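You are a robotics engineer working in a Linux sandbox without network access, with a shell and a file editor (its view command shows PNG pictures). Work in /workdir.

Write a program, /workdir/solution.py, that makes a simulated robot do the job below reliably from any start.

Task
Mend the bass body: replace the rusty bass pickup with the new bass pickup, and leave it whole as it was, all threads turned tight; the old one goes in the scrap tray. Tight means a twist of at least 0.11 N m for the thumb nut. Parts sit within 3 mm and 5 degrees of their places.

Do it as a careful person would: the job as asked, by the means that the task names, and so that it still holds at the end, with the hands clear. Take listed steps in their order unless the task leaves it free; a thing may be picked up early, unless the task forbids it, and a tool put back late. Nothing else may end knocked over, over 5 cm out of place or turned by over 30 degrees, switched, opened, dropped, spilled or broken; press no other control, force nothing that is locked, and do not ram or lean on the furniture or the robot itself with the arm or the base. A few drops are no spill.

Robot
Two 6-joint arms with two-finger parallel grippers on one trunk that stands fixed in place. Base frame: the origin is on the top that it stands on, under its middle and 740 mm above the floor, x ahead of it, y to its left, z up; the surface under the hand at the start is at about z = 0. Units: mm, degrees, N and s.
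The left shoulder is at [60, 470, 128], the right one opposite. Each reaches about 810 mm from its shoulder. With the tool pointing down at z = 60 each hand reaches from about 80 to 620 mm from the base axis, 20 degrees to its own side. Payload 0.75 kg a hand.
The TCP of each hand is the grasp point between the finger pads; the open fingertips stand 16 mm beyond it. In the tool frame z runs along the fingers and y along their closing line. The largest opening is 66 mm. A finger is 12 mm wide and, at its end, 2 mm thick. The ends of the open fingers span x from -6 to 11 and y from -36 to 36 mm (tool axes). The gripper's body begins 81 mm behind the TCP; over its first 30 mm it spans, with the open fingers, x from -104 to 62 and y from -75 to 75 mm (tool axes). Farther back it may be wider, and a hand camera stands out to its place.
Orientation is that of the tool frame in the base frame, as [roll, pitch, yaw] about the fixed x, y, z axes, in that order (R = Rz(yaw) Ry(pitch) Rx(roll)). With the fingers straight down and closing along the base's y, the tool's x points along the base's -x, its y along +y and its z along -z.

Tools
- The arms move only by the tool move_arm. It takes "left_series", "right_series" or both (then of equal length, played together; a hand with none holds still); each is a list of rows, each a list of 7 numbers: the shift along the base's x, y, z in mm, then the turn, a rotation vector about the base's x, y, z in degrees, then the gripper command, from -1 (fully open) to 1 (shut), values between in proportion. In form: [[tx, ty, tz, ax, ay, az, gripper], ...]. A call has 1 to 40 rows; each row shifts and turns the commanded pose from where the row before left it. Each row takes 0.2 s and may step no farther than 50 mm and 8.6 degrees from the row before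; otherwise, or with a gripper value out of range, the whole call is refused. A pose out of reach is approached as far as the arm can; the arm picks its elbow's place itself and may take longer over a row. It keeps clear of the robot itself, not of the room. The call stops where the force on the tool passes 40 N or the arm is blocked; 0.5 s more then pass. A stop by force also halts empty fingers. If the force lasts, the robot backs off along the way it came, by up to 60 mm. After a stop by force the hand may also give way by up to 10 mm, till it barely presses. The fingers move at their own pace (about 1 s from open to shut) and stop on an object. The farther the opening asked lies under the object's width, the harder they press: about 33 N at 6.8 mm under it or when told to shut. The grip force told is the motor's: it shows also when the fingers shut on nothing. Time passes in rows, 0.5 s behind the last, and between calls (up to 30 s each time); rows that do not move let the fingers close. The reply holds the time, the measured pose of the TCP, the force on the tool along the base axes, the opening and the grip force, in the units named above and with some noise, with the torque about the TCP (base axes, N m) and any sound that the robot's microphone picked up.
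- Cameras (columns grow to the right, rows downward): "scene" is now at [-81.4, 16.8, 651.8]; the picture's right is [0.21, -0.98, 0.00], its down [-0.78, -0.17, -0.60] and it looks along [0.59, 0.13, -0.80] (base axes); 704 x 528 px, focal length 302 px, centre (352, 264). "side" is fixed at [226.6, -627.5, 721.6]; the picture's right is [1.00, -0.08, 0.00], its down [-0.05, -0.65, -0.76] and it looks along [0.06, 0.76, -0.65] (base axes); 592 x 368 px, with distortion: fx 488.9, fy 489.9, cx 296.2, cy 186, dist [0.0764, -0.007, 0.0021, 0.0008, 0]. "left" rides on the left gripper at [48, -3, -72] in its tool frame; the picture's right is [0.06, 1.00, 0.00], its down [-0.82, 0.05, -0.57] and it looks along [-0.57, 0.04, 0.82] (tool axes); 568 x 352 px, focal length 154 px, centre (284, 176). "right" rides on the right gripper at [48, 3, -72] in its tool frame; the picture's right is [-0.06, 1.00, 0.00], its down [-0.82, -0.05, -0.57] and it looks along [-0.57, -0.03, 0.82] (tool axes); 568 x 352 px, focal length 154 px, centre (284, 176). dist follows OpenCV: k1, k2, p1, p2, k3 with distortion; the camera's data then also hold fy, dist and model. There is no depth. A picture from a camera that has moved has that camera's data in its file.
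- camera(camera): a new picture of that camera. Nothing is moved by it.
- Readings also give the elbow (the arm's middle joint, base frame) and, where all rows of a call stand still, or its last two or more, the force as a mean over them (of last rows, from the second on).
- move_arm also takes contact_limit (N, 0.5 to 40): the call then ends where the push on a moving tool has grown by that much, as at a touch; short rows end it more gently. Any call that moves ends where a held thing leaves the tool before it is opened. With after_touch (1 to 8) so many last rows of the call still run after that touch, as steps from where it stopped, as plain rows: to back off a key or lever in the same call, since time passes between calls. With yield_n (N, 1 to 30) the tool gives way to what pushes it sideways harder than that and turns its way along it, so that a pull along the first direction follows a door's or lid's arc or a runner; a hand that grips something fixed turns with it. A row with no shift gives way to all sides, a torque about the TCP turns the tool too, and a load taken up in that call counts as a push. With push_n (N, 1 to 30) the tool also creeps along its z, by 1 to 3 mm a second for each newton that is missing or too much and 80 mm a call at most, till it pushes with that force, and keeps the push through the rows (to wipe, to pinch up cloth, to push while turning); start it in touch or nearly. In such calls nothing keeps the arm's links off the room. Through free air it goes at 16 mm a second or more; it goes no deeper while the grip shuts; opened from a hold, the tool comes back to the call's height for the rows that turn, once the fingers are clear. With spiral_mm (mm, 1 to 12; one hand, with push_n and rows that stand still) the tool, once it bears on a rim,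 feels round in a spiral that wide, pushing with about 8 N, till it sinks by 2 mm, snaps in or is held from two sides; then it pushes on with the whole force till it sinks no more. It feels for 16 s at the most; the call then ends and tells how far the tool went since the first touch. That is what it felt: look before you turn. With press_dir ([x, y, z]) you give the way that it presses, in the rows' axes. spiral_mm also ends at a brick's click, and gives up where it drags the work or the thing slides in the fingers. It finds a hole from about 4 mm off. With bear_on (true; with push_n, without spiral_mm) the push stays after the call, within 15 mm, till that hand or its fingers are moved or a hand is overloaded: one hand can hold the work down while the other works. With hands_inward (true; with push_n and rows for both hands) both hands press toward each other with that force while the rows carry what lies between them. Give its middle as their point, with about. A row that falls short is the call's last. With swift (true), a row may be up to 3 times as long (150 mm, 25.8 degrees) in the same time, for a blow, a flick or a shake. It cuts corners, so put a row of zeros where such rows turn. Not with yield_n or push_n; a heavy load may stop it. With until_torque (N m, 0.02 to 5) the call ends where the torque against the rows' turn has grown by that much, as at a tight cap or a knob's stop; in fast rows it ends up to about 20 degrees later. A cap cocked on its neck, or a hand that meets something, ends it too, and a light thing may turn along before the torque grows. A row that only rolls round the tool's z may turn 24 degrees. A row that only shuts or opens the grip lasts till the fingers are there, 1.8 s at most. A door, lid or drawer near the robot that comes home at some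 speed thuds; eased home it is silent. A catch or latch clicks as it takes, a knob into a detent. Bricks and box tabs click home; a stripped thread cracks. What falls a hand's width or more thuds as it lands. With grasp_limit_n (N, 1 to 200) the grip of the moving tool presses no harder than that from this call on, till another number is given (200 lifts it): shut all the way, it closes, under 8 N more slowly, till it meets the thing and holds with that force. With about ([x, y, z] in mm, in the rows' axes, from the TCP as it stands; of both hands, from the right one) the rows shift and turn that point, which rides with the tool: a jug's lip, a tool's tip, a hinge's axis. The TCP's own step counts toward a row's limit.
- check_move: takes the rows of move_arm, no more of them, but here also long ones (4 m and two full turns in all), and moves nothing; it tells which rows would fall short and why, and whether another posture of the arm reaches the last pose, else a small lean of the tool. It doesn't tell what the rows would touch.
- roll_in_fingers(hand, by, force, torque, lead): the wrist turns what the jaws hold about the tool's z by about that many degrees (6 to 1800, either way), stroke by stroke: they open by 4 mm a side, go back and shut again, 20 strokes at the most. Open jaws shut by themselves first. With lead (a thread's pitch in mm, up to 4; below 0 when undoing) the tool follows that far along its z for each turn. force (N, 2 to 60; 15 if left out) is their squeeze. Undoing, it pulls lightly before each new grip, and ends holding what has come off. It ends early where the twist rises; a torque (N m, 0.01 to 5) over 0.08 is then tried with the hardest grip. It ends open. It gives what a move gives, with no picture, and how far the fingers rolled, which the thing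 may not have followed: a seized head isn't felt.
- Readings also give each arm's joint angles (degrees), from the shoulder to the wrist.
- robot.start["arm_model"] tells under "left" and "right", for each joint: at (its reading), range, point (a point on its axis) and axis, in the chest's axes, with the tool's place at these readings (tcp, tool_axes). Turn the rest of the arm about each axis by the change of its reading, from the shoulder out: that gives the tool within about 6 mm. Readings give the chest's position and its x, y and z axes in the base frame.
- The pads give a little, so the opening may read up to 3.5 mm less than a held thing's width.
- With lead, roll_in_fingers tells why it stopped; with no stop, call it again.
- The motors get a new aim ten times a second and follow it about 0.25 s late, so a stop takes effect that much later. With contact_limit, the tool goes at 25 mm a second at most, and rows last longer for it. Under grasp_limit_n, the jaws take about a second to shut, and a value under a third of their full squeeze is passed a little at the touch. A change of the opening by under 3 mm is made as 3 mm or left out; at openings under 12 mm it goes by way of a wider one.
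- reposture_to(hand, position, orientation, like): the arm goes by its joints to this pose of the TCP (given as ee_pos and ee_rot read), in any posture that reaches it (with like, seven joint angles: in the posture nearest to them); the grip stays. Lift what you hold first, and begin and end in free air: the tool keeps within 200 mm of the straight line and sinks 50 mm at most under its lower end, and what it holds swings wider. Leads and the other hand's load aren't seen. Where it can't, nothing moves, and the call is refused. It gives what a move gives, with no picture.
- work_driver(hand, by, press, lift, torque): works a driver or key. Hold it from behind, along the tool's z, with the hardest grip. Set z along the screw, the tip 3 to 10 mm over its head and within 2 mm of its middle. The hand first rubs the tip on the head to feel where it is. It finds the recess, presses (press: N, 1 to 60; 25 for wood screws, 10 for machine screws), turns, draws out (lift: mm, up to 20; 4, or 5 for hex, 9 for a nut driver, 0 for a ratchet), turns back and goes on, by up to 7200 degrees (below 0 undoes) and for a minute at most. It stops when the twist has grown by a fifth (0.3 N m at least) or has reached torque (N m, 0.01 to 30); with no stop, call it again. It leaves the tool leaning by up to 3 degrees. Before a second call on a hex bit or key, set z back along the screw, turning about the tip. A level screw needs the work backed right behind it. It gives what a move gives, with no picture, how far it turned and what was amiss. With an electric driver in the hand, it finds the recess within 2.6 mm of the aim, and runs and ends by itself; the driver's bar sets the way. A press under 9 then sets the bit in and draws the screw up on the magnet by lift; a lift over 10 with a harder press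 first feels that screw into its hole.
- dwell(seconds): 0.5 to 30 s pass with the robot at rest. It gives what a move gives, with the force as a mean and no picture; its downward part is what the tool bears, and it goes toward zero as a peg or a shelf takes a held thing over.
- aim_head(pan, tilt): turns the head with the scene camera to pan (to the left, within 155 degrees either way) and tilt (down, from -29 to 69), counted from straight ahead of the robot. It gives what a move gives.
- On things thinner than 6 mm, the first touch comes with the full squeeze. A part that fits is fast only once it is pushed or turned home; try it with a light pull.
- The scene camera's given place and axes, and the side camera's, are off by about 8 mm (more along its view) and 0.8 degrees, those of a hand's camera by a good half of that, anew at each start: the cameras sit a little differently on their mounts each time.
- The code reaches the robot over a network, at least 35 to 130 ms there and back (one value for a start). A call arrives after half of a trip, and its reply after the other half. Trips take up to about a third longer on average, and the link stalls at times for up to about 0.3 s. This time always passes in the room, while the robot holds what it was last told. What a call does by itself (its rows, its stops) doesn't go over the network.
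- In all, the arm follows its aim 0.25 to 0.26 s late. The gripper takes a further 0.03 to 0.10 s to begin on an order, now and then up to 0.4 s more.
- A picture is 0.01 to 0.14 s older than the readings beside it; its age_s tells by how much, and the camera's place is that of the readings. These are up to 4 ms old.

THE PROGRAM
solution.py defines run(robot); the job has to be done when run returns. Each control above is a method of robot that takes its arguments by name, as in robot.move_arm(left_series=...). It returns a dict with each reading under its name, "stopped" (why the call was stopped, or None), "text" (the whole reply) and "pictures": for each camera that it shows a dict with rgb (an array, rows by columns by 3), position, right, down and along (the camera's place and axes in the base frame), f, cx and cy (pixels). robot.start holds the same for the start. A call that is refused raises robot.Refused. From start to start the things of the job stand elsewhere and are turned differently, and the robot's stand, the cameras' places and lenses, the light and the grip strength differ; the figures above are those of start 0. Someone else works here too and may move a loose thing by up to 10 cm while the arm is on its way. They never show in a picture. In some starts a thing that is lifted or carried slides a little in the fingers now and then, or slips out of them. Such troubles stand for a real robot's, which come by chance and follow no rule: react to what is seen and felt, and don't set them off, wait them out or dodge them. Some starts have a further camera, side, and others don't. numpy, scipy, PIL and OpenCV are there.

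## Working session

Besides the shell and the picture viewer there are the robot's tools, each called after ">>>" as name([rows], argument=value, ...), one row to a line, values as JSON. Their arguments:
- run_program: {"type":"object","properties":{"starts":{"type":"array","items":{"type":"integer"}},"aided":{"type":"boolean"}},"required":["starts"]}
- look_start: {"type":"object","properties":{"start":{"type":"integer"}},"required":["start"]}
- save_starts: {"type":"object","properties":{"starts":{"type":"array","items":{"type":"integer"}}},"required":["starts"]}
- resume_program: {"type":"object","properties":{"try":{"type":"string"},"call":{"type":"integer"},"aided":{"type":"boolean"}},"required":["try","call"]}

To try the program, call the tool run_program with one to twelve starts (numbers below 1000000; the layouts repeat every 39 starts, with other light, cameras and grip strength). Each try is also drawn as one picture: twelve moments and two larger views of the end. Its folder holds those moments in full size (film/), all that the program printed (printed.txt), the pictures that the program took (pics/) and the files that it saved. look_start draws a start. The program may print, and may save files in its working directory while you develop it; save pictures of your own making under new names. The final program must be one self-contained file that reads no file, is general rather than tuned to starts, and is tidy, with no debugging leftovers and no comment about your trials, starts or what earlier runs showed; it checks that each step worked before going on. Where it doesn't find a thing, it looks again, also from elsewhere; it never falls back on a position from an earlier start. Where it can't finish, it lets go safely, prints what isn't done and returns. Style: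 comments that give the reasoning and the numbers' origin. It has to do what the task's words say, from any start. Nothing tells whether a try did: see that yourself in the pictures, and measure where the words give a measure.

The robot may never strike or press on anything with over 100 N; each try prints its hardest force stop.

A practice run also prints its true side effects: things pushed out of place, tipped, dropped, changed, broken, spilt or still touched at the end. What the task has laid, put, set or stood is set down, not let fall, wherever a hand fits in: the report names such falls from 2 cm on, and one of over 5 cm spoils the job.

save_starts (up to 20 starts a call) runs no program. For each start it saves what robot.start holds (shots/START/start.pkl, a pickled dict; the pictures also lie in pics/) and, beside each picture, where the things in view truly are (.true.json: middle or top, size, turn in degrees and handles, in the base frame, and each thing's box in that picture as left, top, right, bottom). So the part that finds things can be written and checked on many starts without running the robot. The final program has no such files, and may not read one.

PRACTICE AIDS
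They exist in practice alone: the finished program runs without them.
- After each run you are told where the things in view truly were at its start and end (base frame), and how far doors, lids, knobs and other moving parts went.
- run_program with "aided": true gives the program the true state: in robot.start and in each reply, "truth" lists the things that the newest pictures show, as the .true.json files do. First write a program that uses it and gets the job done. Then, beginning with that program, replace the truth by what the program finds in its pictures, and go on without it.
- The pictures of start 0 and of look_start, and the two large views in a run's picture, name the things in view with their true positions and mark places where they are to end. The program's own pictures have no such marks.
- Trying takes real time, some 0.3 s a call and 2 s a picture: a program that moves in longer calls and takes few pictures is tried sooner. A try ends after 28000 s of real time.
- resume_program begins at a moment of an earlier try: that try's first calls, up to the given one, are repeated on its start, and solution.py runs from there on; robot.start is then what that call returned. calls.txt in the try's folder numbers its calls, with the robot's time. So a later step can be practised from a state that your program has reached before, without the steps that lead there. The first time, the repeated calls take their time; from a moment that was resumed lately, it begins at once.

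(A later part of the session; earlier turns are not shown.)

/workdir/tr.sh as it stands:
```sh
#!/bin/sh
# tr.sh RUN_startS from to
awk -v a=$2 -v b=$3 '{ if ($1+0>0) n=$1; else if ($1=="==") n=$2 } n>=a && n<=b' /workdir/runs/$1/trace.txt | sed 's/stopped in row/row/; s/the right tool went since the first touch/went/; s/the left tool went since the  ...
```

View /workdir/start0/pics/000_scene.png

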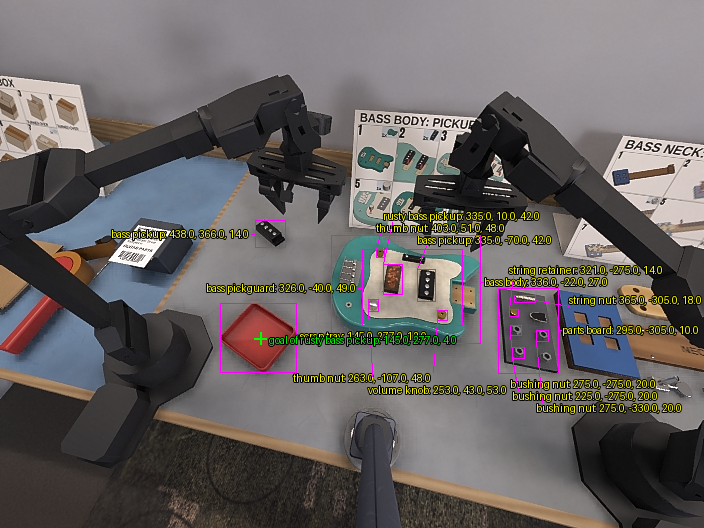

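```bash
cd /workdir && grep -n "==" runs/027_start2/trace.txt | cut -c1-80; ./tr.sh 027_start2 1 75 150
```

```text
7:== 6 (0, 'take the volume knob off')
35:== 32 (1, 'take a thumb nut off')
141:== 136 (2, 'take a thumb nut off')
236:== 229 (3, 'lift the pickguard off')
253:== 246 (4, 'put the rusty pickup in the scrap tray')
282:== 269 (5, 'put the new pickup in')
345:== 322 (6, 'put the pickguard back')
365:== 339 (7, 'put a thumb nut back')
403:== 368 (8, 'tighten that thumb nut')
481:== 444 (9, 'put a thumb nut back')
516:== 472 (10, 'tighten that thumb nut')
604:== 558 (11, 'put the volume knob back')
638:== 583 (12, 'press the volume knob home')
1 L travel.go [-90.7 311.8 188.1|0.3 -0.3 -0.3] F[2 -3 2] M0.04 g66.0 
2 R travel.go [18.9 -28.0 134.0|0.9 1.4 0.2] F[-2 -3 -2] M-0.01 g66.0 
3   look [6.0 -1.5 0.9 -1.3 1.0 3.9] 381/457 
4 R travel.go [-84.5 -256.0 194.0|-1.0 -1.1 0.1] F[3 2 2] M0.0 g66.0 
5 L travel.go [17.3 18.5 125.1|0.6 -0.8 0.0] F[-5 6 -1] M-0.02 g66.0 
6   look [3.8 6.3 -2.7 1.7 -1.2 -6.7] 375/496 
== 6 (0, 'take the volume knob off')
7 L travel.go [-85.1 75.7 77.3|0.1 -0.5 -0.1] F[2 -5 0] M-0.02 g36.0 
8 L visit.go [-81.3 75.2 69.6|0.0 0.0 0.3] F[0 -1 1] M0.01 g36.0 
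9   look [0.5 0.6 -0.1 0.0 -0.1 0.2] 409/478 
10 L visit.go [-81.4 73.5 49.2|0.0 -0.2 0.0] F[0 -1 2] M0.01 g36.0 
11   look [0.2 0.3 -0.2 0.0 0.0 0.0] 383/438 
12 L take.settle [-81.9 73.4 47.4|0.1 0.0 -0.1] F[1 -2 1] M0.0 g36.0 
13 L take.jaws [-82.2 73.1 46.5|-0.2 0.2 -0.1] F[2 -2 2] M-0.05 g19.8 
14 R travel.go [-62.9 -39.2 98.3|-0.4 -28.0 -0.5] F[-3 -3 0] M0.06 g0.0 
15   look [-2.1 -1.0 0.6 0.1 0.1 0.2] 271/344 
16 R pull_knob.go [-62.1 -37.0 50.8|-0.2 -28.5 -0.2] F[1 0 2] M0.07 g0.0 
17   look [-0.5 -0.1 0.3 -0.1 0.0 0.1] 288/355 
18 R pull_knob.dip [-62.9 -38.2 43.3|0.1 -27.9 -0.4] F[-1 -3 8] M0.05 g0.0 
19 R pull_knob.bear [-63.1 -38.1 43.0|0.1 -28.1 -0.7] F[5 8 20] M0.02 g0.0 
20 L pull_knob.bear *[-81.3 73.6 44.8|0.0 0.3 0.0] F[-1 4 -4] M0.01 g19.8 heard: pop
21 L pull_knob.bear *[-81.4 73.6 46.5|0.0 0.3 0.0] F[-1 5 -6] M0.06 g19.8 
22 L pull_knob.bear *[-81.2 73.7 50.9|-0.1 0.3 0.0] F[-2 6 -7] M-0.01 g19.8 
23 L pull_knob.go *[-81.1 73.5 60.8|0.1 0.1 0.0] F[1 -2 -3] M-0.01 g19.8 
24 R pull_knob.go [-62.8 -35.6 100.6|-0.2 -28.6 -0.4] F[1 1 -2] M0.03 g0.0 
25 R travel.go [-83.7 -250.4 189.7|0.4 -1.3 0.9] F[2 2 1] M-0.02 g0.0 
26 L bring.go *[-60.1 138.3 65.0|0.0 0.0 0.2] F[3 -4 -0] M0.0 g19.8 
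27 L hover.go *[-59.4 137.4 46.6|-0.2 0.4 -0.1] F[0 -1 1] M0.0 g19.8 
28   look [-0.6 -0.7 0.5 0.0 0.0 0.1] 176/187 
28   refit volume knob [0.0 0.1 0.5 0.0 0.0 0.0] 26/29 
29 L hover.settle *[-60.0 138.1 43.9|-0.4 0.6 0.0] F[1 -3 -0] M-0.02 g19.8 
30 L lay.dip *[-59.8 138.4 39.7|-0.3 0.5 -0.2] F[-0 1 12] M0.02 g19.8 
31 L let_go.jaws [-60.7 138.1 40.3|-0.3 0.3 -0.4] F[-2 -0 3] M0.02 g35.5 
32 L rise.go [-59.2 138.1 63.3|-0.3 0.2 -0.3] F[0 -1 -2] M-0.01 g35.8 
== 32 (1, 'take a thumb nut off')
33 L rise.go [-58.9 138.8 83.2|-0.5 0.3 -0.2] F[0 -0 -3] M-0.02 g32.8 
34 L travel.go [69.7 79.3 81.1|0.3 -0.4 141.5] F[-4 6 -1] M0.0 g32.8 
35 L visit.go [68.7 81.0 60.8|0.3 -0.5 141.5] F[5 -6 -0] M0.03 g32.8 
36   look [0.3 -1.0 0.5 0.1 0.1 -0.3] 388/443 
37 L visit.go [68.7 80.2 47.2|0.2 -0.1 141.4] F[4 -6 1] M-0.04 g32.8 
38   look [0.1 0.1 0.0 -0.1 0.0 0.1] 328/375 
39 L take.jaws [68.6 80.6 46.0|0.1 -0.1 141.5] F[6 -7 -0] M0.03 g17.8 
40 L unscrew.bear *[68.0 81.2 42.6|-0.1 -0.1 141.5] F[-1 1 -10] M0.03 g17.8 
41 L unscrew.roll *[68.2 81.1 43.2|-0.3 0.2 105.0] F[2 -1 -7] M-0.05 g16.5 
42 L unscrew.bear *[68.3 81.2 43.2|-0.4 0.3 105.0] F[5 -4 -3] M0.01 g16.5 
43 L end_stroke.bear *[68.3 81.0 43.1|-0.7 0.4 105.0] F[4 -3 1] M0.01 g16.5 
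44 L let_go.jaws [68.0 80.1 46.6|-0.6 0.3 105.2] F[1 -1 -0] M0.0 g32.5 
45 L rise.go [67.9 79.7 63.1|-0.8 0.2 105.2] F[2 -4 -0] M0.0 g32.5 
46 L end_stroke.roll [68.3 78.7 67.2|-0.9 0.7 141.0] F[0 0 -2] M-0.02 g32.5 
47 L visit.go [67.6 79.7 64.6|-0.3 0.3 141.2] F[-1 2 0] M-0.02 g32.5 
48   look [0.2 -0.3 0.1 0.2 0.2 -0.1] 401/459 
49 L visit.go [68.0 81.3 50.1|0.1 0.1 141.0] F[-0 -0 2] M-0.02 g32.5 
50   look [-0.2 0.5 -0.1 -0.2 -0.1 0.1] 320/374 
51 L take.settle [65.9 81.5 44.1|-0.2 0.2 141.0] F[2 -4 1] M-0.03 g32.5 
52 L take.settle [67.5 80.5 48.0|-0.4 0.3 141.3] F[0 -0 -0] M0.01 g32.5 
53 L take.jaws [68.6 81.0 48.2|-0.3 0.6 141.7] F[-3 2 0] M0.0 g16.8 
54 L unscrew.bear *[68.0 81.6 43.3|0.1 -0.1 141.2] F[2 -3 -5] M0.05 g16.8 
55 L unscrew.roll *[68.2 81.4 44.2|-0.5 0.0 104.8] F[-1 2 -7] M-0.01 g16.5 
56 L unscrew.bear *[68.1 81.6 44.2|-0.6 0.1 105.0] F[-1 -1 -8] M0.0 g16.5 
57 L end_stroke.bear *[68.0 81.4 44.1|-0.6 0.1 105.0] F[2 -2 0] M0.05 g16.5 
58 L let_go.jaws [68.4 81.3 49.2|-0.6 0.6 105.3] F[2 -2 0] M-0.02 g32.5 
59 L rise.go [68.3 81.6 63.5|-0.6 0.6 105.4] F[-0 -1 -2] M0.03 g32.5 
60 L end_stroke.roll [70.3 80.6 70.5|-0.9 1.1 141.5] F[3 -4 0] M0.0 g32.5 
61 L visit.go [68.9 81.4 67.5|-0.2 0.3 141.4] F[-2 2 -0] M0.01 g32.5 
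62   look [0.2 -0.5 0.0 0.1 0.1 -0.1] 409/463 
63 L visit.go [67.2 82.1 48.6|0.1 0.0 141.3] F[2 -2 0] M-0.03 g32.5 
64   look [0.0 0.4 0.3 -0.2 -0.1 0.1] 313/366 
65 L take.settle [67.3 81.7 49.1|-0.2 0.2 141.0] F[-1 1 -1] M0.01 g32.5 
66 L take.settle [68.2 80.8 48.9|-0.5 0.4 141.0] F[2 -3 1] M-0.05 g32.5 
67 L take.jaws [69.2 80.5 48.4|-0.6 0.6 141.3] F[1 1 0] M0.0 g16.8 
68 L unscrew.bear *[68.2 81.4 44.0|0.1 -0.1 141.2] F[-1 1 -5] M0.01 g16.8 
69 L unscrew.roll *[69.6 80.6 45.1|-0.8 0.0 105.0] F[1 -2 -7] M-0.06 g16.5 
70 L unscrew.bear *[69.6 80.6 45.2|-0.8 0.0 105.1] F[-0 0 -11] M-0.04 g16.5 
71 L end_stroke.bear *[69.7 80.4 45.0|-0.8 0.0 105.1] F[0 -1 -1] M0.06 g16.5 
72 L let_go.jaws [70.3 79.4 49.6|-1.0 0.8 105.2] F[-0 -1 -1] M0.02 g32.5 
73 L rise.go [71.1 77.7 65.3|-0.9 0.9 105.2] F[0 0 -2] M0.01 g32.5 
74 L end_stroke.roll [73.1 76.6 71.9|-1.5 1.6 141.2] F[4 -5 -0] M-0.01 g32.5 
75 L visit.go [69.8 80.2 68.2|-0.3 0.3 141.3] F[-3 2 0] M0.0 g32.5 
```

```bash
cd /workdir && ./tr.sh 027_start2 222 380 165
```

```text
222 R unscrew.roll *[-68.7 -68.1 61.2|-0.6 -2.8 63.9] F[3 4 -0] M0.05 g16.5 
223 R bring.go *[-0.3 -130.4 56.4|0.2 -1.1 64.0] F[-2 -3 -1] M-0.01 g16.5 
224 R hover.go *[-1.0 -129.6 34.2|-0.2 -0.9 63.8] F[2 1 2] M0.01 g16.5 
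225   look [-0.6 -0.3 -0.5 0.1 0.0 -0.1] 220/244 
225   refit thumb nut [-0.1 0.1 1.5 0.0 0.0 0.0] 18/23 
226 R hover.settle *[-0.1 -129.8 32.4|-1.1 -1.1 63.8] F[2 2 0] M-0.03 g16.5 
227 R lay.dip *[-0.7 -129.9 29.5|-1.2 -1.2 63.8] F[-2 -2 10] M0.03 g16.5 
228 R let_go.jaws [-0.5 -132.1 28.3|-0.7 -0.4 63.7] F[1 -1 6] M0.04 g32.5 
229 R rise.go [-1.1 -131.0 43.9|-0.8 -0.7 63.8] F[0 0 -2] M0.06 g32.5 
== 229 (3, 'lift the pickguard off')
230 R rise.go [-1.0 -130.9 83.9|-1.0 -0.8 63.8] F[1 -0 -3] M0.0 g26.5 
231 R travel.go [63.8 -2.2 78.6|0.1 0.3 89.9] F[-3 -7 -1] M-0.03 g26.5 
232 R visit.go [66.1 -4.5 63.1|0.1 0.2 89.9] F[0 0 2] M-0.01 g26.5 
233   look [1.5 0.0 0.1 0.0 0.0 -0.1] 286/323 
234 R visit.go [66.3 -4.7 45.1|0.0 0.1 90.0] F[-0 0 2] M-0.03 g26.5 
235   look [-0.1 0.0 0.1 0.1 0.0 0.0] 246/289 
236 R take.settle [66.4 -4.2 44.8|-0.1 -0.1 90.0] F[-0 -0 -0] M0.02 g26.5 
237 R take.settle [65.7 -1.6 45.7|-0.2 -0.6 90.0] F[-2 -4 -1] M0.03 g26.5 
238 R take.settle [65.7 -2.7 44.4|-0.1 -0.3 90.0] F[3 3 1] M0.0 g26.5 
239 R take.jaws [65.3 -3.4 44.4|-0.2 0.0 89.9] F[-0 -0 1] M0.02 g11.2 
240 R free_spot.overview *[-0.8 0.0 40.0|0.0 0.0 0.0] F[-1 -1 1] M0.01 g11.2 
242 R bring.go *[-0.8 0.0 72.2|0.2 0.5 -0.1] F[0 -0 -4] M-0.02 g11.2 
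243 R bring.go *[-0.7 1.2 76.9|0.1 0.2 -0.1] F[3 4 -1] M0.0 g11.2 
244 R bring.go *[-229.9 -125.0 88.2|-0.6 -0.9 0.2] F[1 3 -1] M-0.01 g11.2 
245 R guard_off.go *[-231.1 -128.6 8.7|0.0 -0.2 -0.2] F[-0 0 1] M0.03 g11.2 
246 R guard_off.dip *[-232.5 -131.9 0.2|0.7 1.1 -0.2] F[-1 -2 6] M-0.01 g11.2 
== 246 (4, 'put the rusty pickup in the scrap tray')
247 R places_to_look.overview *[-232.5 -131.9 0.2|0.7 1.1 -0.2] F[-1 -2 5] M0.01 g11.2 
248   cand scrap tray [137 284 0 7] [353 -192 0 45] [357 -28 0 0] [577 -164 0 172]
249 L travel.go [-178.5 321.1 93.9|-0.6 0.7 -0.1] F[2 -2 1] M-0.01 g32.5 
250   look [0.0 0.0 0.0 0.0 0.0 0.0] 19/42 UNSURE
250   cand scrap tray [130 280 0 7]
250   refit scrap tray [-3.0 0.2 3.5 0.1 -0.2 1.1] 57/62 
250   refit scrap tray [-24.4 -2.0 26.4 0.0 0.0 1.2] 38/43 
251 L travel.go [2.1 39.2 75.6|0.5 -0.5 0.2] F[-3 5 -1] M-0.04 g48.5 
252 L visit.go [-0.2 40.7 59.0|0.5 -0.8 -0.1] F[5 -6 1] M-0.02 g48.5 
253   look [1.3 0.2 -1.1 0.0 -0.1 -0.9] 203/222 
254 L visit.go [0.6 40.2 41.9|0.1 -0.2 -0.3] F[4 -6 0] M-0.03 g48.5 
255   look [-0.1 0.3 0.1 0.1 -0.1 0.0] 177/210 
256 L take.settle [0.1 40.2 42.2|0.0 -0.3 0.2] F[-0 0 -1] M-0.01 g48.5 
257 L take.settle [-0.2 40.2 42.4|0.1 -0.2 0.0] F[-1 2 -1] M0.01 g48.5 
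258 L take.settle [-0.2 39.9 43.1|0.1 -0.2 0.0] F[-1 2 -2] M0.0 g48.5 
259 L take.jaws [-0.5 39.6 47.2|0.2 -0.3 -0.2] F[-2 5 -2] M-0.02 g33.2 
260 L bring.go *[-1.0 37.8 76.0|0.1 -0.3 -0.2] F[0 1 -3] M0.05 g33.2 
261 L bring.go *[-205.0 319.2 78.5|-0.1 1.6 -81.4] F[1 -2 -1] M0.0 g33.2 
262   look [-1.2 -0.2 -0.8 -0.1 0.4 0.2] 109/144 
262   refit scrap tray [1.2 -0.3 -0.9 -0.1 0.3 -0.6] 43/50 
263 L hover.go *[-207.0 322.4 10.2|0.0 0.7 -82.4] F[0 -2 1] M0.04 g33.2 
264   look [1.9 3.2 0.0 0.0 -0.1 -0.2] 72/130 
264   refit rusty pickup [0.0 0.0 0.0 0.0 0.0 0.0] 25/72 FAILED
265 L hover.settle *[-204.9 319.1 6.9|-0.1 0.7 -82.0] F[-1 3 -2] M0.05 g33.2 
266 L hover.settle *[-203.8 315.8 8.7|-0.5 1.3 -82.0] F[0 0 -2] M0.02 g33.2 
267 L lay.dip *[-204.2 319.3 1.5|0.1 -0.4 -82.1] F[-1 2 -0] M0.03 g33.2 
268 L let_go.jaws [-204.2 319.6 20.5|-0.1 -0.8 -82.3] F[-1 2 -0] M-0.01 g49.2 
269 L rise.go [-203.0 318.2 43.2|-0.4 -0.1 -82.6] F[-0 0 -2] M0.0 g49.2 
== 269 (5, 'put the new pickup in')
270 R places_to_look.overview *[-233.0 -130.6 0.2|0.8 1.3 -0.3] F[-1 -1 7] M0.04 g11.2 
271   cand new pickup [296 242 0 53]
272 L rise.go [-203.3 316.0 82.9|-0.7 0.0 -82.1] F[1 0 -2] M0.02 g49.2 
273 L travel.go [-21.0 279.1 84.3|0.0 -0.5 -0.4] F[-2 2 -0] M0.0 g49.2 
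274   look [0.2 -0.6 1.6 -0.3 0.3 -0.1] 70/118 
274   cand new pickup [291 240 0 53]
274   refit new pickup [-0.4 -0.8 -0.6 -0.4 0.6 0.2] 120/124 
275 L visit.go [-42.3 277.6 36.4|1.3 0.0 -127.3] F[1 -1 2] M-0.03 g49.2 
276   look [-0.2 -1.2 -0.7 0.4 -0.1 0.1] 70/101 
276   refit new pickup [-0.4 -2.0 -0.1 0.5 -0.2 0.1] 114/127 
277 L visit.go [-42.2 274.5 16.9|0.5 -0.2 -127.3] F[1 -0 2] M0.03 g49.2 
278   look [-0.8 0.1 -0.7 -0.2 -0.3 0.2] 63/99 
278   refit new pickup [-0.8 -0.1 -0.1 0.1 -0.1 0.2] 113/127 
279 L take.jaws [-43.4 274.7 15.8|0.2 0.0 -127.1] F[-1 2 7] M-0.02 g33.2 
280 L bring.go *[-43.0 274.6 74.9|-0.2 0.0 -127.0] F[0 -1 -4] M0.0 g33.2 
281 L bring.go *[2.2 37.9 69.8|0.0 -0.3 -0.1] F[-3 8 -3] M-0.01 g33.2 
282   look [0.2 -0.6 -0.2 0.0 -0.2 -0.3] 205/209 
282   refit new pickup [0.1 0.1 0.2 0.0 -0.3 0.0] 106/113 
283 L hover.go *[-0.3 39.3 39.2|-0.2 -0.4 0.0] F[3 -7 -1] M-0.01 g33.2 
284   look [0.2 0.3 -0.2 0.1 0.1 0.0] 141/147 
284   refit new pickup [0.8 -0.1 -0.8 -0.2 -0.8 -0.1] 93/100 
285 L hover.settle *[3.0 39.4 43.8|-0.4 0.2 0.4] F[-2 4 -3] M0.02 g33.2 
286 L hover.settle *[0.0 39.9 42.3|0.3 0.1 -0.2] F[-0 -0 -1] M0.03 g33.2 
287 L fit_in.dip *[-2.1 40.8 37.7|0.6 -0.4 -0.4] F[-3 4 2] M-0.08 g33.2 
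288 L fit_in.bear *[-2.1 40.7 37.5|0.8 -0.2 -0.4] F[0 -0 6] M0.0 g33.2 
289 L fit_in.feel *[0.1 39.9 32.6|1.2 -1.0 0.0] F[5 -6 6] M-0.01 g33.2 went: [2.4, -1.3, -4.8] | row 3: it sank and bears again, or is held from two sides!
290 L fit_in.bear *[-0.2 40.3 32.5|1.2 -0.9 0.2] F[3 -4 10] M0.02 g33.2 
291 L fit_in.feel *[-4.4 40.6 32.8|0.8 -1.6 -1.3] F[0 -2 7] M-0.09 g33.2 went: [-4.4, 0.0, 0.1]
292 L fit_in.feel *[-4.4 40.7 32.9|0.8 -1.6 -1.3] F[0 -1 1] M0.03 g33.2 row 2: the force on the tool changed by as much as was asked; the commanded pose now lies on 
293 L fit_in.bear *[-7.7 41.3 33.3|1.4 -2.1 -1.0] F[-2 2 -1] M0.06 g33.2 
!! the new pickup didn't go in; trying again
294 L rise.go *[-8.6 41.6 64.8|1.8 -2.8 -1.0] F[1 -1 -3] M-0.01 g33.2 
295 L bring.go *[-8.6 42.2 79.5|0.2 0.1 -1.0] F[4 -8 -1] M-0.01 g33.2 
296 L bring.go *[0.7 38.9 82.9|-0.4 0.4 0.0] F[-4 6 -2] M0.02 g33.2 
297   look [-0.1 -0.4 0.4 -0.1 -0.1 0.1] 215/230 
297   refit new pickup [-2.3 -0.2 0.7 -0.6 6.4 0.1] 107/112 
298 L hover.go *[-2.4 41.9 43.7|0.2 -0.1 -0.1] F[5 -7 -0] M0.04 g33.2 
299   look [-0.1 0.2 -0.4 0.1 0.1 -0.1] 145/152 
299   refit new pickup [0.0 -0.2 0.0 -0.6 0.0 0.0] 105/112 
300 L hover.settle *[-1.4 41.0 40.9|-0.2 0.8 -0.2] F[2 -5 -2] M0.01 g33.2 
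301 L hover.settle *[-0.4 40.0 41.2|-0.5 1.1 -0.3] F[2 -2 -1] M-0.02 g33.2 
302 L hover.settle *[-0.4 39.9 41.6|-0.5 1.1 -0.3] F[1 -2 -3] M-0.02 g33.2 
303 L hover.settle *[-0.1 40.4 42.1|-0.6 1.0 0.2] F[-1 1 -3] M0.01 g33.2 
304 L hover.settle *[1.1 39.5 44.9|-0.8 1.2 0.2] F[-0 1 -3] M-0.03 g33.2 
305 L hover.settle *[1.4 39.6 47.7|-0.6 0.9 -0.3] F[-3 6 -2] M-0.01 g33.2 
306 L hover.settle *[1.3 39.5 47.5|-0.5 1.0 0.1] F[1 -0 -0] M0.01 g33.2 
307 L hover.settle *[0.3 39.9 45.0|-0.5 1.0 0.2] F[2 -4 -0] M0.01 g33.2 
308 L hover.settle *[-0.1 39.9 40.8|-0.4 1.1 -0.2] F[2 -4 -1] M-0.01 g33.2 
309 L hover.settle *[-0.8 39.6 42.2|-0.6 1.0 -0.2] F[-2 3 -3] M-0.04 g33.2 
310 L hover.settle *[1.4 39.1 42.8|-0.6 1.2 0.0] F[2 -2 -1] M0.03 g33.2 
311 L hover.settle *[0.6 38.7 43.2|-0.6 1.4 0.1] F[-0 0 -2] M0.01 g33.2 
312 L fit_in.dip *[-1.7 40.6 39.3|-0.4 0.5 0.1] F[-2 6 -1] M-0.02 g33.2 
313 L fit_in.bear *[-1.1 40.7 37.9|-0.4 0.6 -0.1] F[5 -6 9] M-0.03 g33.2 
314 L fit_in.bear *[-1.1 40.7 37.9|-0.4 0.7 -0.1] F[4 -6 8] M-0.06 g33.2 
315 L fit_in.feel *[2.0 39.3 33.2|-0.9 -0.4 -0.1] F[3 -4 6] M-0.01 g33.2 went: [2.9, -1.7, -4.6] | row 3: it sank and bears again, or is held from two sides!
316 L fit_in.bear *[1.9 40.2 32.5|-1.2 0.0 0.1] F[3 -2 7] M-0.01 g33.2 
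317 L fit_in.feel *[0.0 40.5 27.3|-0.4 -1.9 0.3] F[2 -4 3] M-0.01 g33.2 went: [-1.6, -0.8, -5.4] | row 3: it sank and bears again, or is held from two sides!
318 L new_in.bear *[-0.1 40.5 27.2|-0.4 -1.8 0.3] F[1 -2 11] M0.01 g33.2 
319 L let_go.jaws [0.4 42.4 42.7|-5.7 -3.9 -0.2] F[0 1 11] M-0.08 g48.8 
320 L rise.go [-0.4 42.7 58.7|-5.4 -4.3 -0.4] F[1 -2 -2] M0.01 g49.2 
321 L rise.go [0.5 41.9 83.9|-5.4 -4.2 -0.1] F[0 -1 -2] M-0.01 g49.2 
322 L travel.go [-79.7 316.8 193.1|-1.1 1.2 -0.2] F[3 -2 1] M0.01 g49.2 
== 322 (6, 'put the pickguard back')
323 R bring.go *[-231.8 -126.8 85.2|-0.2 -0.7 -0.3] F[-1 1 -4] M-0.02 g11.2 
324 R bring.go *[-110.3 0.3 71.8|0.3 0.1 0.1] F[-2 -4 -1] M-0.01 g11.2 
325   look [0.8 -1.8 1.2 -0.2 0.2 0.0] 119/133 
325   refit pickguard [0.1 0.1 -0.5 1.3 -1.0 -0.2] 131/157 
326 R bring.go *[-109.0 -0.7 74.6|0.1 0.0 -0.1] F[-3 -6 -2] M0.0 g11.2 
327 R bring.go *[0.9 -2.4 74.1|0.4 0.0 -0.2] F[-5 -6 -0] M-0.02 g11.2 
328 R hover.go *[-1.6 0.5 57.6|-0.1 0.0 0.3] F[1 1 0] M0.0 g11.2 
329   look [0.4 -0.6 -1.4 0.2 -0.3 0.0] 71/121 
329   refit pickguard [0.0 0.1 0.0 0.0 0.0 0.0] 151/157 
330 R hover.settle *[-0.2 -0.4 57.7|-0.2 -0.2 0.1] F[-2 -2 -2] M0.02 g11.2 
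331 R fit_in.dip *[-0.6 -0.8 54.7|0.1 0.2 -0.2] F[-4 -5 -2] M0.02 g11.2 
332 R fit_in.bear *[-1.5 -2.1 51.1|0.3 0.5 -0.2] F[0 -1 2] M0.0 g11.2 
333 R fit_in.bear *[-1.3 -1.1 49.0|0.3 0.3 -0.3] F[1 1 5] M0.0 g11.2 
334 R fit_in.bear *[-0.8 -1.3 47.4|0.3 0.4 -0.3] F[2 2 2] M0.01 g11.2 
335 R fit_in.bear *[-0.8 -1.5 46.3|0.4 0.4 -0.3] F[2 2 4] M-0.03 g11.2 
336 R fit_in.feel *[-0.4 -1.5 41.6|-0.4 0.2 -0.5] F[-3 -5 -2] M-0.02 g11.2 went: [0.2, -0.3, -3.6] | row 3: it sank and bears again, or is held from two sides!
337 R guard_on.bear *[-0.4 -1.4 39.2|-0.3 0.3 -0.5] F[-2 -2 6] M-0.01 g11.2 
338 R let_go.jaws [60.8 -4.6 42.2|1.1 1.9 89.9] F[-4 -4 8] M-0.05 g26.8 
339 R rise.go [61.5 -5.2 58.5|1.3 2.3 90.0] F[4 5 1] M-0.01 g27.2 
== 339 (7, 'put a thumb nut back')
340 R rise.go [61.8 -3.7 86.8|1.3 1.9 90.0] F[-1 -2 -1] M-0.01 g33.2 
341 R travel.go [13.3 -130.9 93.3|-0.2 1.3 -0.3] F[3 3 0] M0.0 g33.2 
342   look [-1.1 0.8 -0.7 0.1 -0.4 0.1] 284/331 
342   cand thumb nut [317 -283 0 0] [333 -166 28 0] [398 -150 42 0]
342   refit thumb nut [0.0 0.0 0.0 0.0 0.0 0.0] 18/40 FAILED
342   refit thumb nut [-0.6 0.4 0.0 0.0 0.0 0.0] 40/40 
342   refit thumb nut [0.0 0.0 0.0 0.0 0.0 0.0] 12/33 FAILED
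343 R visit.go [-2.5 -130.1 50.8|-0.2 1.0 -0.2] F[0 -0 1] M-0.02 g33.2 
344   look [0.2 0.6 -0.9 0.4 -0.4 -0.2] 131/181 
344   refit thumb nut [-0.3 0.5 0.0 0.0 0.0 0.0] 33/40 
345 R visit.go [-0.8 -130.0 34.3|-0.2 0.5 -0.4] F[1 1 2] M0.01 g33.2 
346   look [0.0 -0.1 1.2 -1.0 0.7 0.1] 105/150 
346   refit thumb nut [0.2 -0.6 0.0 0.0 0.0 0.0] 24/40 
347 R take.settle [-0.2 -130.2 31.2|0.3 0.8 0.2] F[2 2 1] M0.0 g33.2 
348 R take.settle [-0.5 -129.6 31.8|0.4 0.6 0.0] F[-0 -2 -1] M0.04 g33.2 
349 R take.jaws [-0.4 -128.2 32.5|0.5 0.4 -0.2] F[-1 -0 0] M-0.01 g17.8 
350   look [0.0 -0.1 0.3 -0.1 0.2 0.2] 79/122 
350   refit thumb nut [-0.3 0.0 1.8 0.0 0.0 0.0] 21/24 
351 R bring.go *[-0.6 -127.9 58.2|0.0 -0.1 -0.2] F[0 1 -2] M-0.01 g17.8 
352 R bring.go *[-73.8 -78.3 59.5|0.0 -0.1 0.4] F[0 1 -1] M-0.01 g17.8 
353 R start_thread.roll *[-74.8 -77.9 63.6|2.4 0.0 -134.3] F[-1 -2 -1] M0.0 g17.8 
354 R hover.go *[-72.6 -74.2 60.9|1.7 -1.1 -134.2] F[1 2 0] M-0.01 g17.8 
355   look [0.5 -0.4 1.0 1.5 0.3 -0.1] 128/166 
355   refit thumb nut [0.1 0.0 0.0 0.0 0.0 0.0] 23/24 
356 R hover.settle *[-72.0 -76.1 54.4|0.3 -2.1 -134.0] F[2 0 1] M-0.02 g17.8 
357 R hover.settle *[-71.6 -76.6 54.2|-0.5 -1.6 -133.9] F[-0 1 1] M-0.01 g17.8 
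358 R fit_in.dip *[-71.8 -76.8 49.2|-0.2 -1.0 -133.9] F[-2 -3 12] M-0.02 g17.8 
359 R fit_in.bear *[-71.7 -76.8 49.1|-0.1 -0.9 -133.7] F[-2 -2 13] M0.01 g17.8 
360 R fit_in.feel *[-72.1 -77.7 48.7|1.0 1.0 -136.5] F[3 -4 11] M-0.06 g17.5 went: [0.1, -0.3, -0.6]
361 R fit_in.feel *[-72.1 -77.9 48.8|0.9 0.9 -136.0] F[-0 1 0] M0.0 g17.5 row 3: the force on the tool changed by as much as was asked; the commanded pose now lies o
362 R start_thread.bear *[-72.0 -78.0 48.6|0.3 0.7 -135.9] F[1 3 9] M0.01 g17.5 
363 R start_thread.roll *[-71.9 -76.8 47.6|0.2 0.1 -99.7] F[3 4 8] M0.03 g16.5 
364 R start_thread.bear *[-71.7 -76.9 47.8|0.1 -0.1 -99.7] F[1 1 -13] M0.03 g16.5 
365 R end_stroke.bear *[-71.7 -76.8 47.7|-0.3 -0.6 -99.7] F[2 4 -6] M-0.01 g16.5 
366 R let_go.jaws [-71.9 -77.2 50.5|0.0 -1.1 -99.8] F[2 2 -1] M-0.01 g32.5 
367 R rise.go [-70.9 -76.5 71.1|-0.6 -1.9 -99.9] F[0 2 -2] M-0.01 g32.5 
368 R end_stroke.roll [-70.6 -73.9 73.8|-1.3 -2.4 -133.8] F[1 3 -1] M0.03 g32.5 
== 368 (8, 'tighten that thumb nut')
369 R visit.go [-71.6 -77.4 68.5|-0.7 -0.6 -133.5] F[-2 -4 -0] M-0.03 g32.5 
370   look [0.6 0.9 0.2 -0.2 0.3 -0.1] 177/231 
371 R visit.go [-71.9 -78.4 53.5|-0.6 -0.3 -133.3] F[0 0 2] M-0.04 g32.5 
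372   look [-0.5 0.4 -0.2 0.0 0.1 0.0] 135/199 
373 R take.settle [-72.4 -77.4 51.3|-0.5 -0.7 -133.2] F[1 2 0] M0.01 g32.5 
374 R take.jaws [-72.5 -77.7 50.3|-0.5 -0.8 -133.1] F[2 3 1] M0.0 g17.5 
375 R screw_down.bear *[-72.0 -77.2 46.9|-0.1 -0.1 -133.4] F[-0 1 6] M-0.03 g17.5 
376 R screw_down.roll *[-72.6 -79.2 46.1|0.3 0.4 -97.2] F[0 0 10] M-0.02 g16.8 
377 R end_stroke.bear *[-72.7 -79.2 46.3|0.6 0.2 -97.1] F[0 0 -1] M0.02 g16.8 
378 R let_go.jaws [-72.9 -79.8 49.9|0.7 -0.7 -96.9] F[0 0 -1] M0.02 g32.8 
379 R rise.go [-73.1 -78.0 67.4|1.1 -0.9 -96.8] F[0 0 -2] M0.02 g32.8 
380 R end_stroke.roll [-71.5 -76.0 69.7|0.0 -1.1 -134.8] F[2 4 -1] M0.0 g32.8 
```

```bash
cd /workdir && for s in 1 3 5 4 7; do echo "--- $s"; grep -E "fit_in|new_in|guard_on|start_thread.bear|start_thread.roll|knob_on|press_knob|^==|!!" runs/027_start$s/trace.txt | awk '/^== [0-9]+ \(5/{f=1} f' | grep -v "^==" | sed 's/stopped in row/row/; s/the right tool went since the first touch/went/; s/the left tool went since the first touch/went/; s/ (left hand)//; s/ (right hand)//; s/row 3: it sank and bears again, or is held from two sides/SANK/; s/row .: the force on the tool changed.*/TOUCH/; s/ M-\?0\.[0-9]* / /' | cut -c1-130; done
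```

```text
--- 1
294 L fit_in.dip *[-0.3 39.3 39.7|0.1 0.4 -0.1] F[-1 1 0] g33.4 
295 L fit_in.bear *[0.1 41.1 34.0|0.3 -0.1 -0.2] F[2 -3 2] g33.4 
296 L fit_in.bear *[-0.3 41.2 31.6|0.3 -0.1 -0.2] F[3 -4 2] g33.4 
297 L fit_in.bear *[0.0 41.2 29.2|0.3 -0.1 -0.2] F[3 -4 2] g33.4 
298 L new_in.bear *[0.0 41.1 27.7|0.3 -0.1 -0.2] F[-2 2 5] g33.4 
312 R fit_in.dip *[0.5 0.9 55.2|-0.1 0.0 0.1] F[-3 -5 -1] g11.1 
313 R fit_in.bear *[0.4 0.1 50.4|0.1 0.4 0.1] F[1 0 -0] g11.1 
314 R fit_in.bear *[0.1 -0.8 44.7|0.3 0.7 0.2] F[2 0 1] g11.1 
315 R fit_in.bear *[-0.1 -1.1 41.8|0.4 0.8 0.2] F[-3 -4 3] g11.1 
316 R guard_on.bear *[0.1 -0.3 41.1|0.3 0.7 0.2] F[0 -1 4] g11.1 
331 R start_thread.roll *[-72.8 -79.5 61.1|0.5 1.5 -141.3] F[0 0 -1] g17.4 
335 R fit_in.dip *[-72.5 -78.4 50.5|0.0 0.0 -141.3] F[-2 -4 10] g17.4 
336 R fit_in.bear *[-72.4 -78.4 50.6|0.0 0.2 -141.3] F[-1 -2 8] g17.4 
337 R fit_in.feel *[-72.3 -76.7 47.5|0.8 1.8 -141.3] F[1 0 0] g16.8 went: [0.5, 2.0, -3.1] | SANK!
338 R start_thread.bear *[-72.3 -76.7 47.5|0.8 1.8 -141.3] F[-0 -0 12] g16.6 
339 R start_thread.roll *[-72.4 -76.7 45.3|1.5 1.8 -105.3] F[2 2 10] g16.6 
340 R start_thread.bear *[-72.4 -76.6 45.4|1.9 1.6 -105.4] F[-0 -0 -13] g16.8 
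!! thumb nut tightened with 0.27 N m
431 L start_thread.roll *[68.6 81.0 57.5|-0.3 -0.3 111.2] F[-2 2 -0] g16.6 
438 L fit_in.dip *[68.2 82.1 46.8|-0.2 -0.1 111.5] F[1 -0 8] g16.6 
439 L start_thread.bear *[68.2 82.0 46.8|-0.3 0.2 111.5] F[2 -3 15] g16.6 
440 L start_thread.roll *[68.2 81.6 46.1|-0.2 -0.1 147.9] F[-1 2 10] g16.6 
441 L start_thread.bear *[68.1 81.6 46.2|-0.2 -0.1 147.9] F[2 -1 -10] g16.6 
!! thumb nut tightened with 0.25 N m
544 L fit_in.dip *[-81.9 72.5 53.7|0.1 -0.1 -0.2] F[-3 5 2] g19.9 
545 L fit_in.bear *[-82.4 73.6 50.5|0.2 -0.4 -0.2] F[1 -3 1] g19.9 
546 L fit_in.bear *[-82.4 73.8 48.1|0.2 -0.4 -0.2] F[3 -5 4] g19.9 
547 L knob_on.bear *[-82.5 74.0 44.8|0.2 -0.4 -0.2] F[4 -6 4] g19.9 
548 L knob_on.bear *[-82.4 73.8 44.1|0.2 -0.3 -0.2] F[3 -4 14] g19.9 
549 L knob_on.bear *[-82.4 73.9 44.2|0.1 -0.2 -0.2] F[1 -2 18] g19.9 
550 L knob_on.bear *[-82.4 73.9 44.0|0.1 -0.2 -0.2] F[2 -5 22] g19.9 
551 L knob_on.bear *[-82.4 73.8 42.8|0.1 -0.1 -0.2] F[1 -5 22] g19.9 
552 L knob_on.bear *[-82.5 74.0 40.9|0.0 0.1 -0.2] F[3 -6 23] g19.7 
553 L knob_on.bear *[-82.7 73.9 40.9|0.0 0.1 -0.1] F[0 -2 9] g19.7 
556 L press_knob.go [-83.6 71.6 73.1|-0.1 0.0 -0.1] F[-0 -0 -2] g35.7 
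557 L press_knob.jaws [-83.2 71.8 73.6|-0.1 0.0 -0.1] F[-1 -1 0] g0.0 
559 L press_knob.settle [-80.6 72.0 70.0|-0.2 0.4 -0.2] F[1 -2 1] g0.0 
560 L press_knob.settle [-79.3 72.8 69.8|-0.2 0.4 -0.2] F[1 -0 1] g0.0 
561 L press_knob.dip [-79.4 73.3 64.6|-0.2 0.3 -0.2] F[-0 -1 8] g0.0 
562 L press_knob.bear [-79.3 73.1 64.4|-0.2 0.5 -0.1] F[-0 1 17] g0.0 
563 L press_knob.bear [-79.3 73.2 64.3|-0.3 0.7 -0.1] F[1 0 20] g0.0 
564 L press_knob.bear [-79.2 73.3 63.4|-0.3 0.8 -0.1] F[3 -5 24] g0.0 heard: snap
--- 3
303 L fit_in.dip *[0.0 41.1 33.6|0.2 -0.2 0.0] F[1 -0 1] g33.4 
304 L fit_in.bear *[0.2 41.1 28.2|0.2 -0.4 0.0] F[-2 2 5] g33.4 
305 L new_in.bear *[-0.4 41.2 27.3|0.2 -0.4 0.0] F[1 0 14] g33.4 
319 R fit_in.dip *[-0.9 -0.9 49.3|0.6 0.8 -0.1] F[-4 -4 -2] g11.0 
320 R fit_in.bear *[-0.8 -0.3 44.3|0.8 1.0 -0.4] F[1 1 0] g11.0 
321 R fit_in.bear *[-0.4 -0.2 41.2|0.8 1.1 -0.3] F[-5 -6 5] g11.0 
322 R guard_on.bear *[-0.4 -0.2 41.2|0.8 1.1 -0.3] F[-1 -3 8] g11.0 
337 R start_thread.roll *[-77.2 -78.6 61.8|-1.3 -1.8 -140.1] F[2 2 -0] g16.7 
342 R fit_in.dip *[-71.2 -76.9 48.0|0.1 0.3 -140.0] F[-1 -1 5] g16.7 
343 R start_thread.bear *[-71.3 -76.9 48.0|0.0 0.3 -139.9] F[-1 -1 10] g16.7 
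344 R start_thread.roll *[-71.6 -76.9 46.3|0.7 0.4 -103.7] F[-1 1 6] g16.7 
345 R start_thread.bear *[-71.7 -76.9 46.4|0.7 0.5 -103.7] F[0 0 -11] g16.7 
!! thumb nut tightened with 0.29 N m
435 L start_thread.roll *[65.8 79.4 58.3|0.8 0.5 109.2] F[-4 5 -1] g16.7 
441 L fit_in.dip *[68.8 81.7 48.2|-0.1 -0.2 109.2] F[-4 4 7] g16.7 
442 L start_thread.bear *[68.9 81.8 48.2|-0.1 -0.2 109.2] F[2 -2 15] g16.7 
443 L start_thread.roll *[68.9 82.0 46.7|-0.2 0.2 145.4] F[-2 2 9] g16.3 
444 L start_thread.bear *[68.8 81.9 46.8|0.0 0.2 145.1] F[0 -1 -3] g16.3 
!! thumb nut tightened with 0.28 N m
545 L fit_in.dip *[-82.0 72.6 54.1|0.1 -0.3 -0.4] F[-2 5 3] g20.1 
546 L fit_in.bear *[-82.6 73.6 49.8|0.3 -0.8 -0.4] F[0 -2 3] g20.1 
547 L fit_in.bear *[-82.5 73.7 46.8|0.3 -0.8 -0.4] F[2 -3 3] g20.1 
548 L knob_on.bear *[-82.4 73.5 44.5|0.3 -0.9 -0.4] F[2 -2 12] g20.1 
549 L knob_on.bear *[-82.3 73.3 44.4|0.3 -0.8 -0.4] F[-0 0 17] g20.1 
550 L knob_on.bear *[-82.3 73.2 44.3|0.3 -0.7 -0.4] F[-1 2 19] g20.1 
551 L knob_on.bear *[-82.3 73.3 44.0|0.3 -0.7 -0.4] F[0 0 22] g20.1 
552 L knob_on.bear *[-82.4 73.6 42.9|0.3 -0.7 -0.4] F[0 -1 23] g20.1 
553 L knob_on.bear *[-82.4 73.9 41.5|0.2 -0.6 -0.4] F[0 -5 24] g19.8 
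554 L knob_on.bear *[-82.5 73.7 41.6|0.2 -0.5 -0.4] F[0 -0 7] g19.8 
557 L press_knob.go [-81.9 74.2 70.0|-0.1 -0.3 -0.2] F[-0 -1 -2] g35.7 
558 L press_knob.jaws [-81.3 72.5 72.6|-0.2 0.1 0.0] F[-1 0 -1] g0.0 
560 L press_knob.settle [-77.1 72.9 68.7|0.0 0.7 -0.2] F[1 -3 -1] g0.0 
561 L press_knob.settle [-79.8 72.3 68.6|-0.3 0.5 -0.1] F[-0 -2 -1] g0.0 
562 L press_knob.dip [-80.6 74.2 64.5|-0.1 0.0 -0.1] F[-1 2 4] g0.0 
563 L press_knob.bear [-80.6 74.1 64.4|-0.1 0.0 -0.1] F[1 -3 15] g0.0 
564 L press_knob.bear [-80.5 74.2 64.4|-0.2 0.2 -0.1] F[2 -4 18] g0.0 
565 L press_knob.bear [-80.5 74.3 64.3|-0.3 0.3 -0.1] F[2 -3 20] g0.0 
566 L press_knob.bear [-80.5 74.5 64.1|-0.3 0.3 0.0] F[1 -2 24] g0.0 
567 L press_knob.bear [-80.3 74.5 63.2|-0.3 0.4 0.0] F[3 -5 27] g0.0 heard: snap
--- 5
291 L fit_in.dip *[-0.8 40.8 38.0|0.6 -0.9 0.2] F[-2 5 -1] g33.2 
292 L fit_in.bear *[-0.3 40.9 36.6|0.6 -0.8 0.2] F[3 -4 6] g33.2 
293 L fit_in.bear *[0.1 41.1 35.6|0.6 -0.8 0.2] F[2 -4 7] g33.2 
294 L fit_in.feel *[2.3 40.5 26.0|-0.6 -1.8 0.0] F[2 -2 3] g33.2 went: [1.6, -1.1, -9.6] | SANK!
295 L new_in.bear *[2.3 40.6 26.0|-0.6 -1.8 0.0] F[2 -4 13] g33.2 
311 R fit_in.dip *[-0.7 -1.8 51.1|0.4 0.4 -0.1] F[-4 -5 -1] g11.2 
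312 R fit_in.bear *[-0.8 -1.1 45.1|0.4 0.1 -0.5] F[5 7 4] g11.2 
313 R fit_in.bear *[-0.6 -1.2 42.8|0.6 0.0 -0.5] F[2 1 5] g11.2 
314 R fit_in.bear *[-0.6 -1.4 41.7|0.7 0.1 -0.5] F[1 2 6] g11.2 
315 R guard_on.bear *[-0.7 -1.4 41.5|0.7 0.1 -0.5] F[1 1 8] g11.2 
331 R start_thread.roll *[-75.8 -75.5 65.6|1.8 -1.4 -139.7] F[-2 -4 -1] g16.5 
340 R fit_in.dip *[-71.9 -77.2 52.3|0.5 1.2 -139.8] F[-0 -2 13] g16.5 
341 R fit_in.bear *[-71.9 -77.1 52.3|0.5 1.2 -139.8] F[-0 -1 12] g16.5 
342 R fit_in.feel *[-70.7 -77.9 49.5|0.2 1.0 -139.6] F[0 0 -2] g16.5 went: [1.1, -0.7, -2.7] | SANK!
343 R fit_in.bear *[-70.7 -77.9 49.5|0.2 1.0 -139.6] F[-2 -2 10] g16.5 
344 R fit_in.feel *[-70.8 -81.2 49.1|0.7 2.9 -140.5] F[3 -5 12] g16.5 went: [0.2, -2.7, -0.5]
345 R fit_in.feel *[-70.8 -81.2 49.2|0.7 2.9 -140.6] F[-0 0 1] g16.5 TOUCH
346 R fit_in.bear *[-71.8 -82.6 50.1|1.1 3.4 -140.6] F[2 4 -1] g16.5 
!! the thumb nut didn't go in; trying again
349 R start_thread.roll *[-73.3 -78.3 60.5|0.1 -0.3 -138.7] F[2 4 -1] g16.5 
356 R fit_in.dip *[-71.2 -77.3 48.0|0.1 0.1 -138.6] F[-2 -3 0] g16.5 
357 R start_thread.bear *[-71.2 -77.3 47.9|0.1 0.1 -138.6] F[0 1 12] g16.5 
358 R start_thread.roll *[-71.3 -77.3 46.7|1.2 0.1 -102.6] F[2 3 10] g16.5 
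359 R start_thread.bear *[-71.5 -77.1 47.2|1.6 0.1 -102.5] F[1 -0 -15] g16.5 
!! thumb nut tightened with 0.27 N m
456 L start_thread.roll *[69.4 80.7 59.1|-0.3 -1.4 110.4] F[-4 5 -1] g16.5 
463 L fit_in.dip *[68.2 81.8 48.6|1.0 -1.4 110.5] F[-3 5 7] g16.5 
464 L start_thread.bear *[68.2 81.8 48.5|1.0 -1.4 110.5] F[-0 1 13] g16.5 
465 L start_thread.roll *[68.5 81.8 47.1|1.6 -1.6 147.1] F[2 -3 10] g16.5 
466 L start_thread.bear *[67.2 82.4 47.8|2.3 -2.2 146.8] F[-6 8 -15] g16.5 
!! thumb nut tightened with 0.23 N m
566 L fit_in.dip *[-82.6 73.4 49.5|0.2 -0.7 -0.2] F[-1 2 0] g20.0 
567 L fit_in.bear *[-82.5 73.4 44.9|0.4 -1.2 -0.2] F[1 -2 1] g20.0 
568 L knob_on.bear *[-82.3 73.4 44.1|0.5 -1.5 -0.2] F[-1 3 11] g20.0 
569 L knob_on.bear *[-82.2 73.4 43.9|0.6 -1.7 -0.2] F[-1 2 16] g20.0 
570 L knob_on.bear *[-82.2 73.4 43.8|0.7 -1.9 -0.2] F[-1 4 19] g20.0 
571 L knob_on.bear *[-82.3 73.6 43.4|0.7 -2.0 -0.2] F[-2 3 21] g20.0 
572 L knob_on.bear *[-82.6 73.8 40.9|0.9 -2.2 -0.2] F[0 -1 22] g20.0 
573 L knob_on.bear *[-83.1 73.8 36.6|1.1 -2.5 -0.2] F[1 -2 22] g19.8 
574 L knob_on.bear *[-83.2 73.8 36.9|1.3 -2.9 -0.3] F[-0 2 5] g19.8 
577 L press_knob.go [-81.4 73.2 72.2|0.2 -0.6 -0.2] F[2 -4 -1] g35.8 
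578 L press_knob.jaws [-81.4 73.1 71.7|0.0 -0.3 0.3] F[3 -6 -1] g0.0 
580 L press_knob.settle [-81.0 73.7 67.5|0.0 -0.1 0.3] F[1 -2 -1] g0.0 
581 L press_knob.settle [-79.3 72.6 69.5|-0.2 0.2 -0.2] F[-1 3 0] g0.0 
582 L press_knob.dip [-78.4 72.0 66.6|-0.2 0.2 -0.2] F[-1 -0 1] g0.0 
583 L press_knob.bear [-78.6 72.7 64.5|0.0 -0.1 -0.2] F[2 -4 12] g0.0 
584 L press_knob.bear [-78.5 72.7 64.5|-0.1 0.0 -0.2] F[1 -2 15] g0.0 
585 L press_knob.bear [-78.5 72.8 64.5|0.0 0.0 -0.2] F[3 -6 22] g0.0 
586 L press_knob.bear [-78.5 72.7 63.5|0.0 0.1 -0.1] F[3 -7 24] g0.0 heard: snap
--- 4
299 L fit_in.dip *[-0.4 40.4 33.0|0.1 -0.2 -0.3] F[-1 2 0] g33.3 
300 L fit_in.bear *[-0.9 40.4 28.2|0.3 -0.4 -0.3] F[2 -4 9] g33.3 
301 L new_in.bear *[-0.9 40.4 28.2|0.3 -0.4 -0.3] F[2 -3 12] g33.3 
317 R fit_in.dip *[0.5 -0.3 55.5|-0.4 -0.6 0.0] F[0 1 2] g11.2 
318 R fit_in.bear *[-1.5 -1.7 50.4|0.1 0.0 -0.2] F[-3 -4 2] g11.2 
319 R fit_in.bear *[-1.5 -1.8 47.7|0.1 0.0 -0.4] F[-1 -1 0] g11.2 
320 R fit_in.bear *[-1.4 -1.8 47.7|0.1 0.0 -0.4] F[2 2 7] g11.2 
321 R fit_in.feel *[-0.2 -0.9 37.7|-1.8 1.5 -0.6] F[2 4 3] g11.2 went: [0.3, 1.2, -7.4] | SANK!
322 R guard_on.bear *[-0.2 -0.9 37.7|-1.8 1.4 -0.6] F[3 4 12] g11.2 
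!! the thumb nut is no longer where it was seen; trying again
!! the thumb nut is no longer where it was seen; trying again
!! the thumb nut is no longer where it was seen; trying again
!! the thumb nut is no longer where it was seen; trying again
!! the thumb nut is no longer where it was seen; trying again
!! the thumb nut is no longer where it was seen; trying again
!! CRASH Trouble('it went amiss six times')
--- 7
!! the new pickup is no longer where it was seen; trying again
293 L fit_in.dip *[-0.1 40.4 36.9|-0.1 -0.4 -0.1] F[1 1 0] g33.2 
294 L fit_in.bear *[-0.1 40.8 32.2|0.0 -0.7 -0.3] F[1 -2 0] g33.2 
295 L fit_in.bear *[-0.1 40.9 28.0|0.1 -0.9 -0.2] F[-0 2 2] g33.2 
296 L new_in.bear *[-0.4 40.9 27.5|0.2 -0.9 -0.2] F[-0 -0 6] g33.2 
309 R fit_in.dip *[1.8 0.8 58.4|0.0 0.0 0.1] F[1 1 1] g11.2 
310 R fit_in.bear *[-0.1 -0.8 52.2|0.8 0.9 0.1] F[-1 -2 -1] g11.2 
311 R fit_in.bear *[-1.5 -1.2 46.5|1.3 1.5 -0.4] F[-4 -4 -1] g11.2 
312 R fit_in.bear *[-1.9 -1.2 44.2|1.4 1.6 -0.4] F[-2 -3 2] g11.2 
313 R fit_in.bear *[-1.9 -1.2 43.7|1.4 1.6 -0.4] F[-2 -2 4] g11.2 
314 R fit_in.feel *[-2.0 0.5 42.2|1.4 3.3 -0.9] F[-2 -11 8] g11.2 went: [-0.2, 1.9, -1.3]
315 R fit_in.feel *[-1.7 0.4 42.1|1.3 3.4 -0.9] F[1 3 2] g11.2 TOUCH
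316 R guard_on.bear *[-0.8 0.6 44.9|1.1 3.4 -0.8] F[-4 -5 -1] g11.2 
!! the thumb nut is no longer where it was seen; trying again
!! the thumb nut is no longer where it was seen; trying again
!! the thumb nut is no longer where it was seen; trying again
!! the thumb nut is no longer where it was seen; trying again
!! the thumb nut is no longer where it was seen; trying again
!! the thumb nut is no longer where it was seen; trying again
!! CRASH Trouble('it went amiss six times')
```

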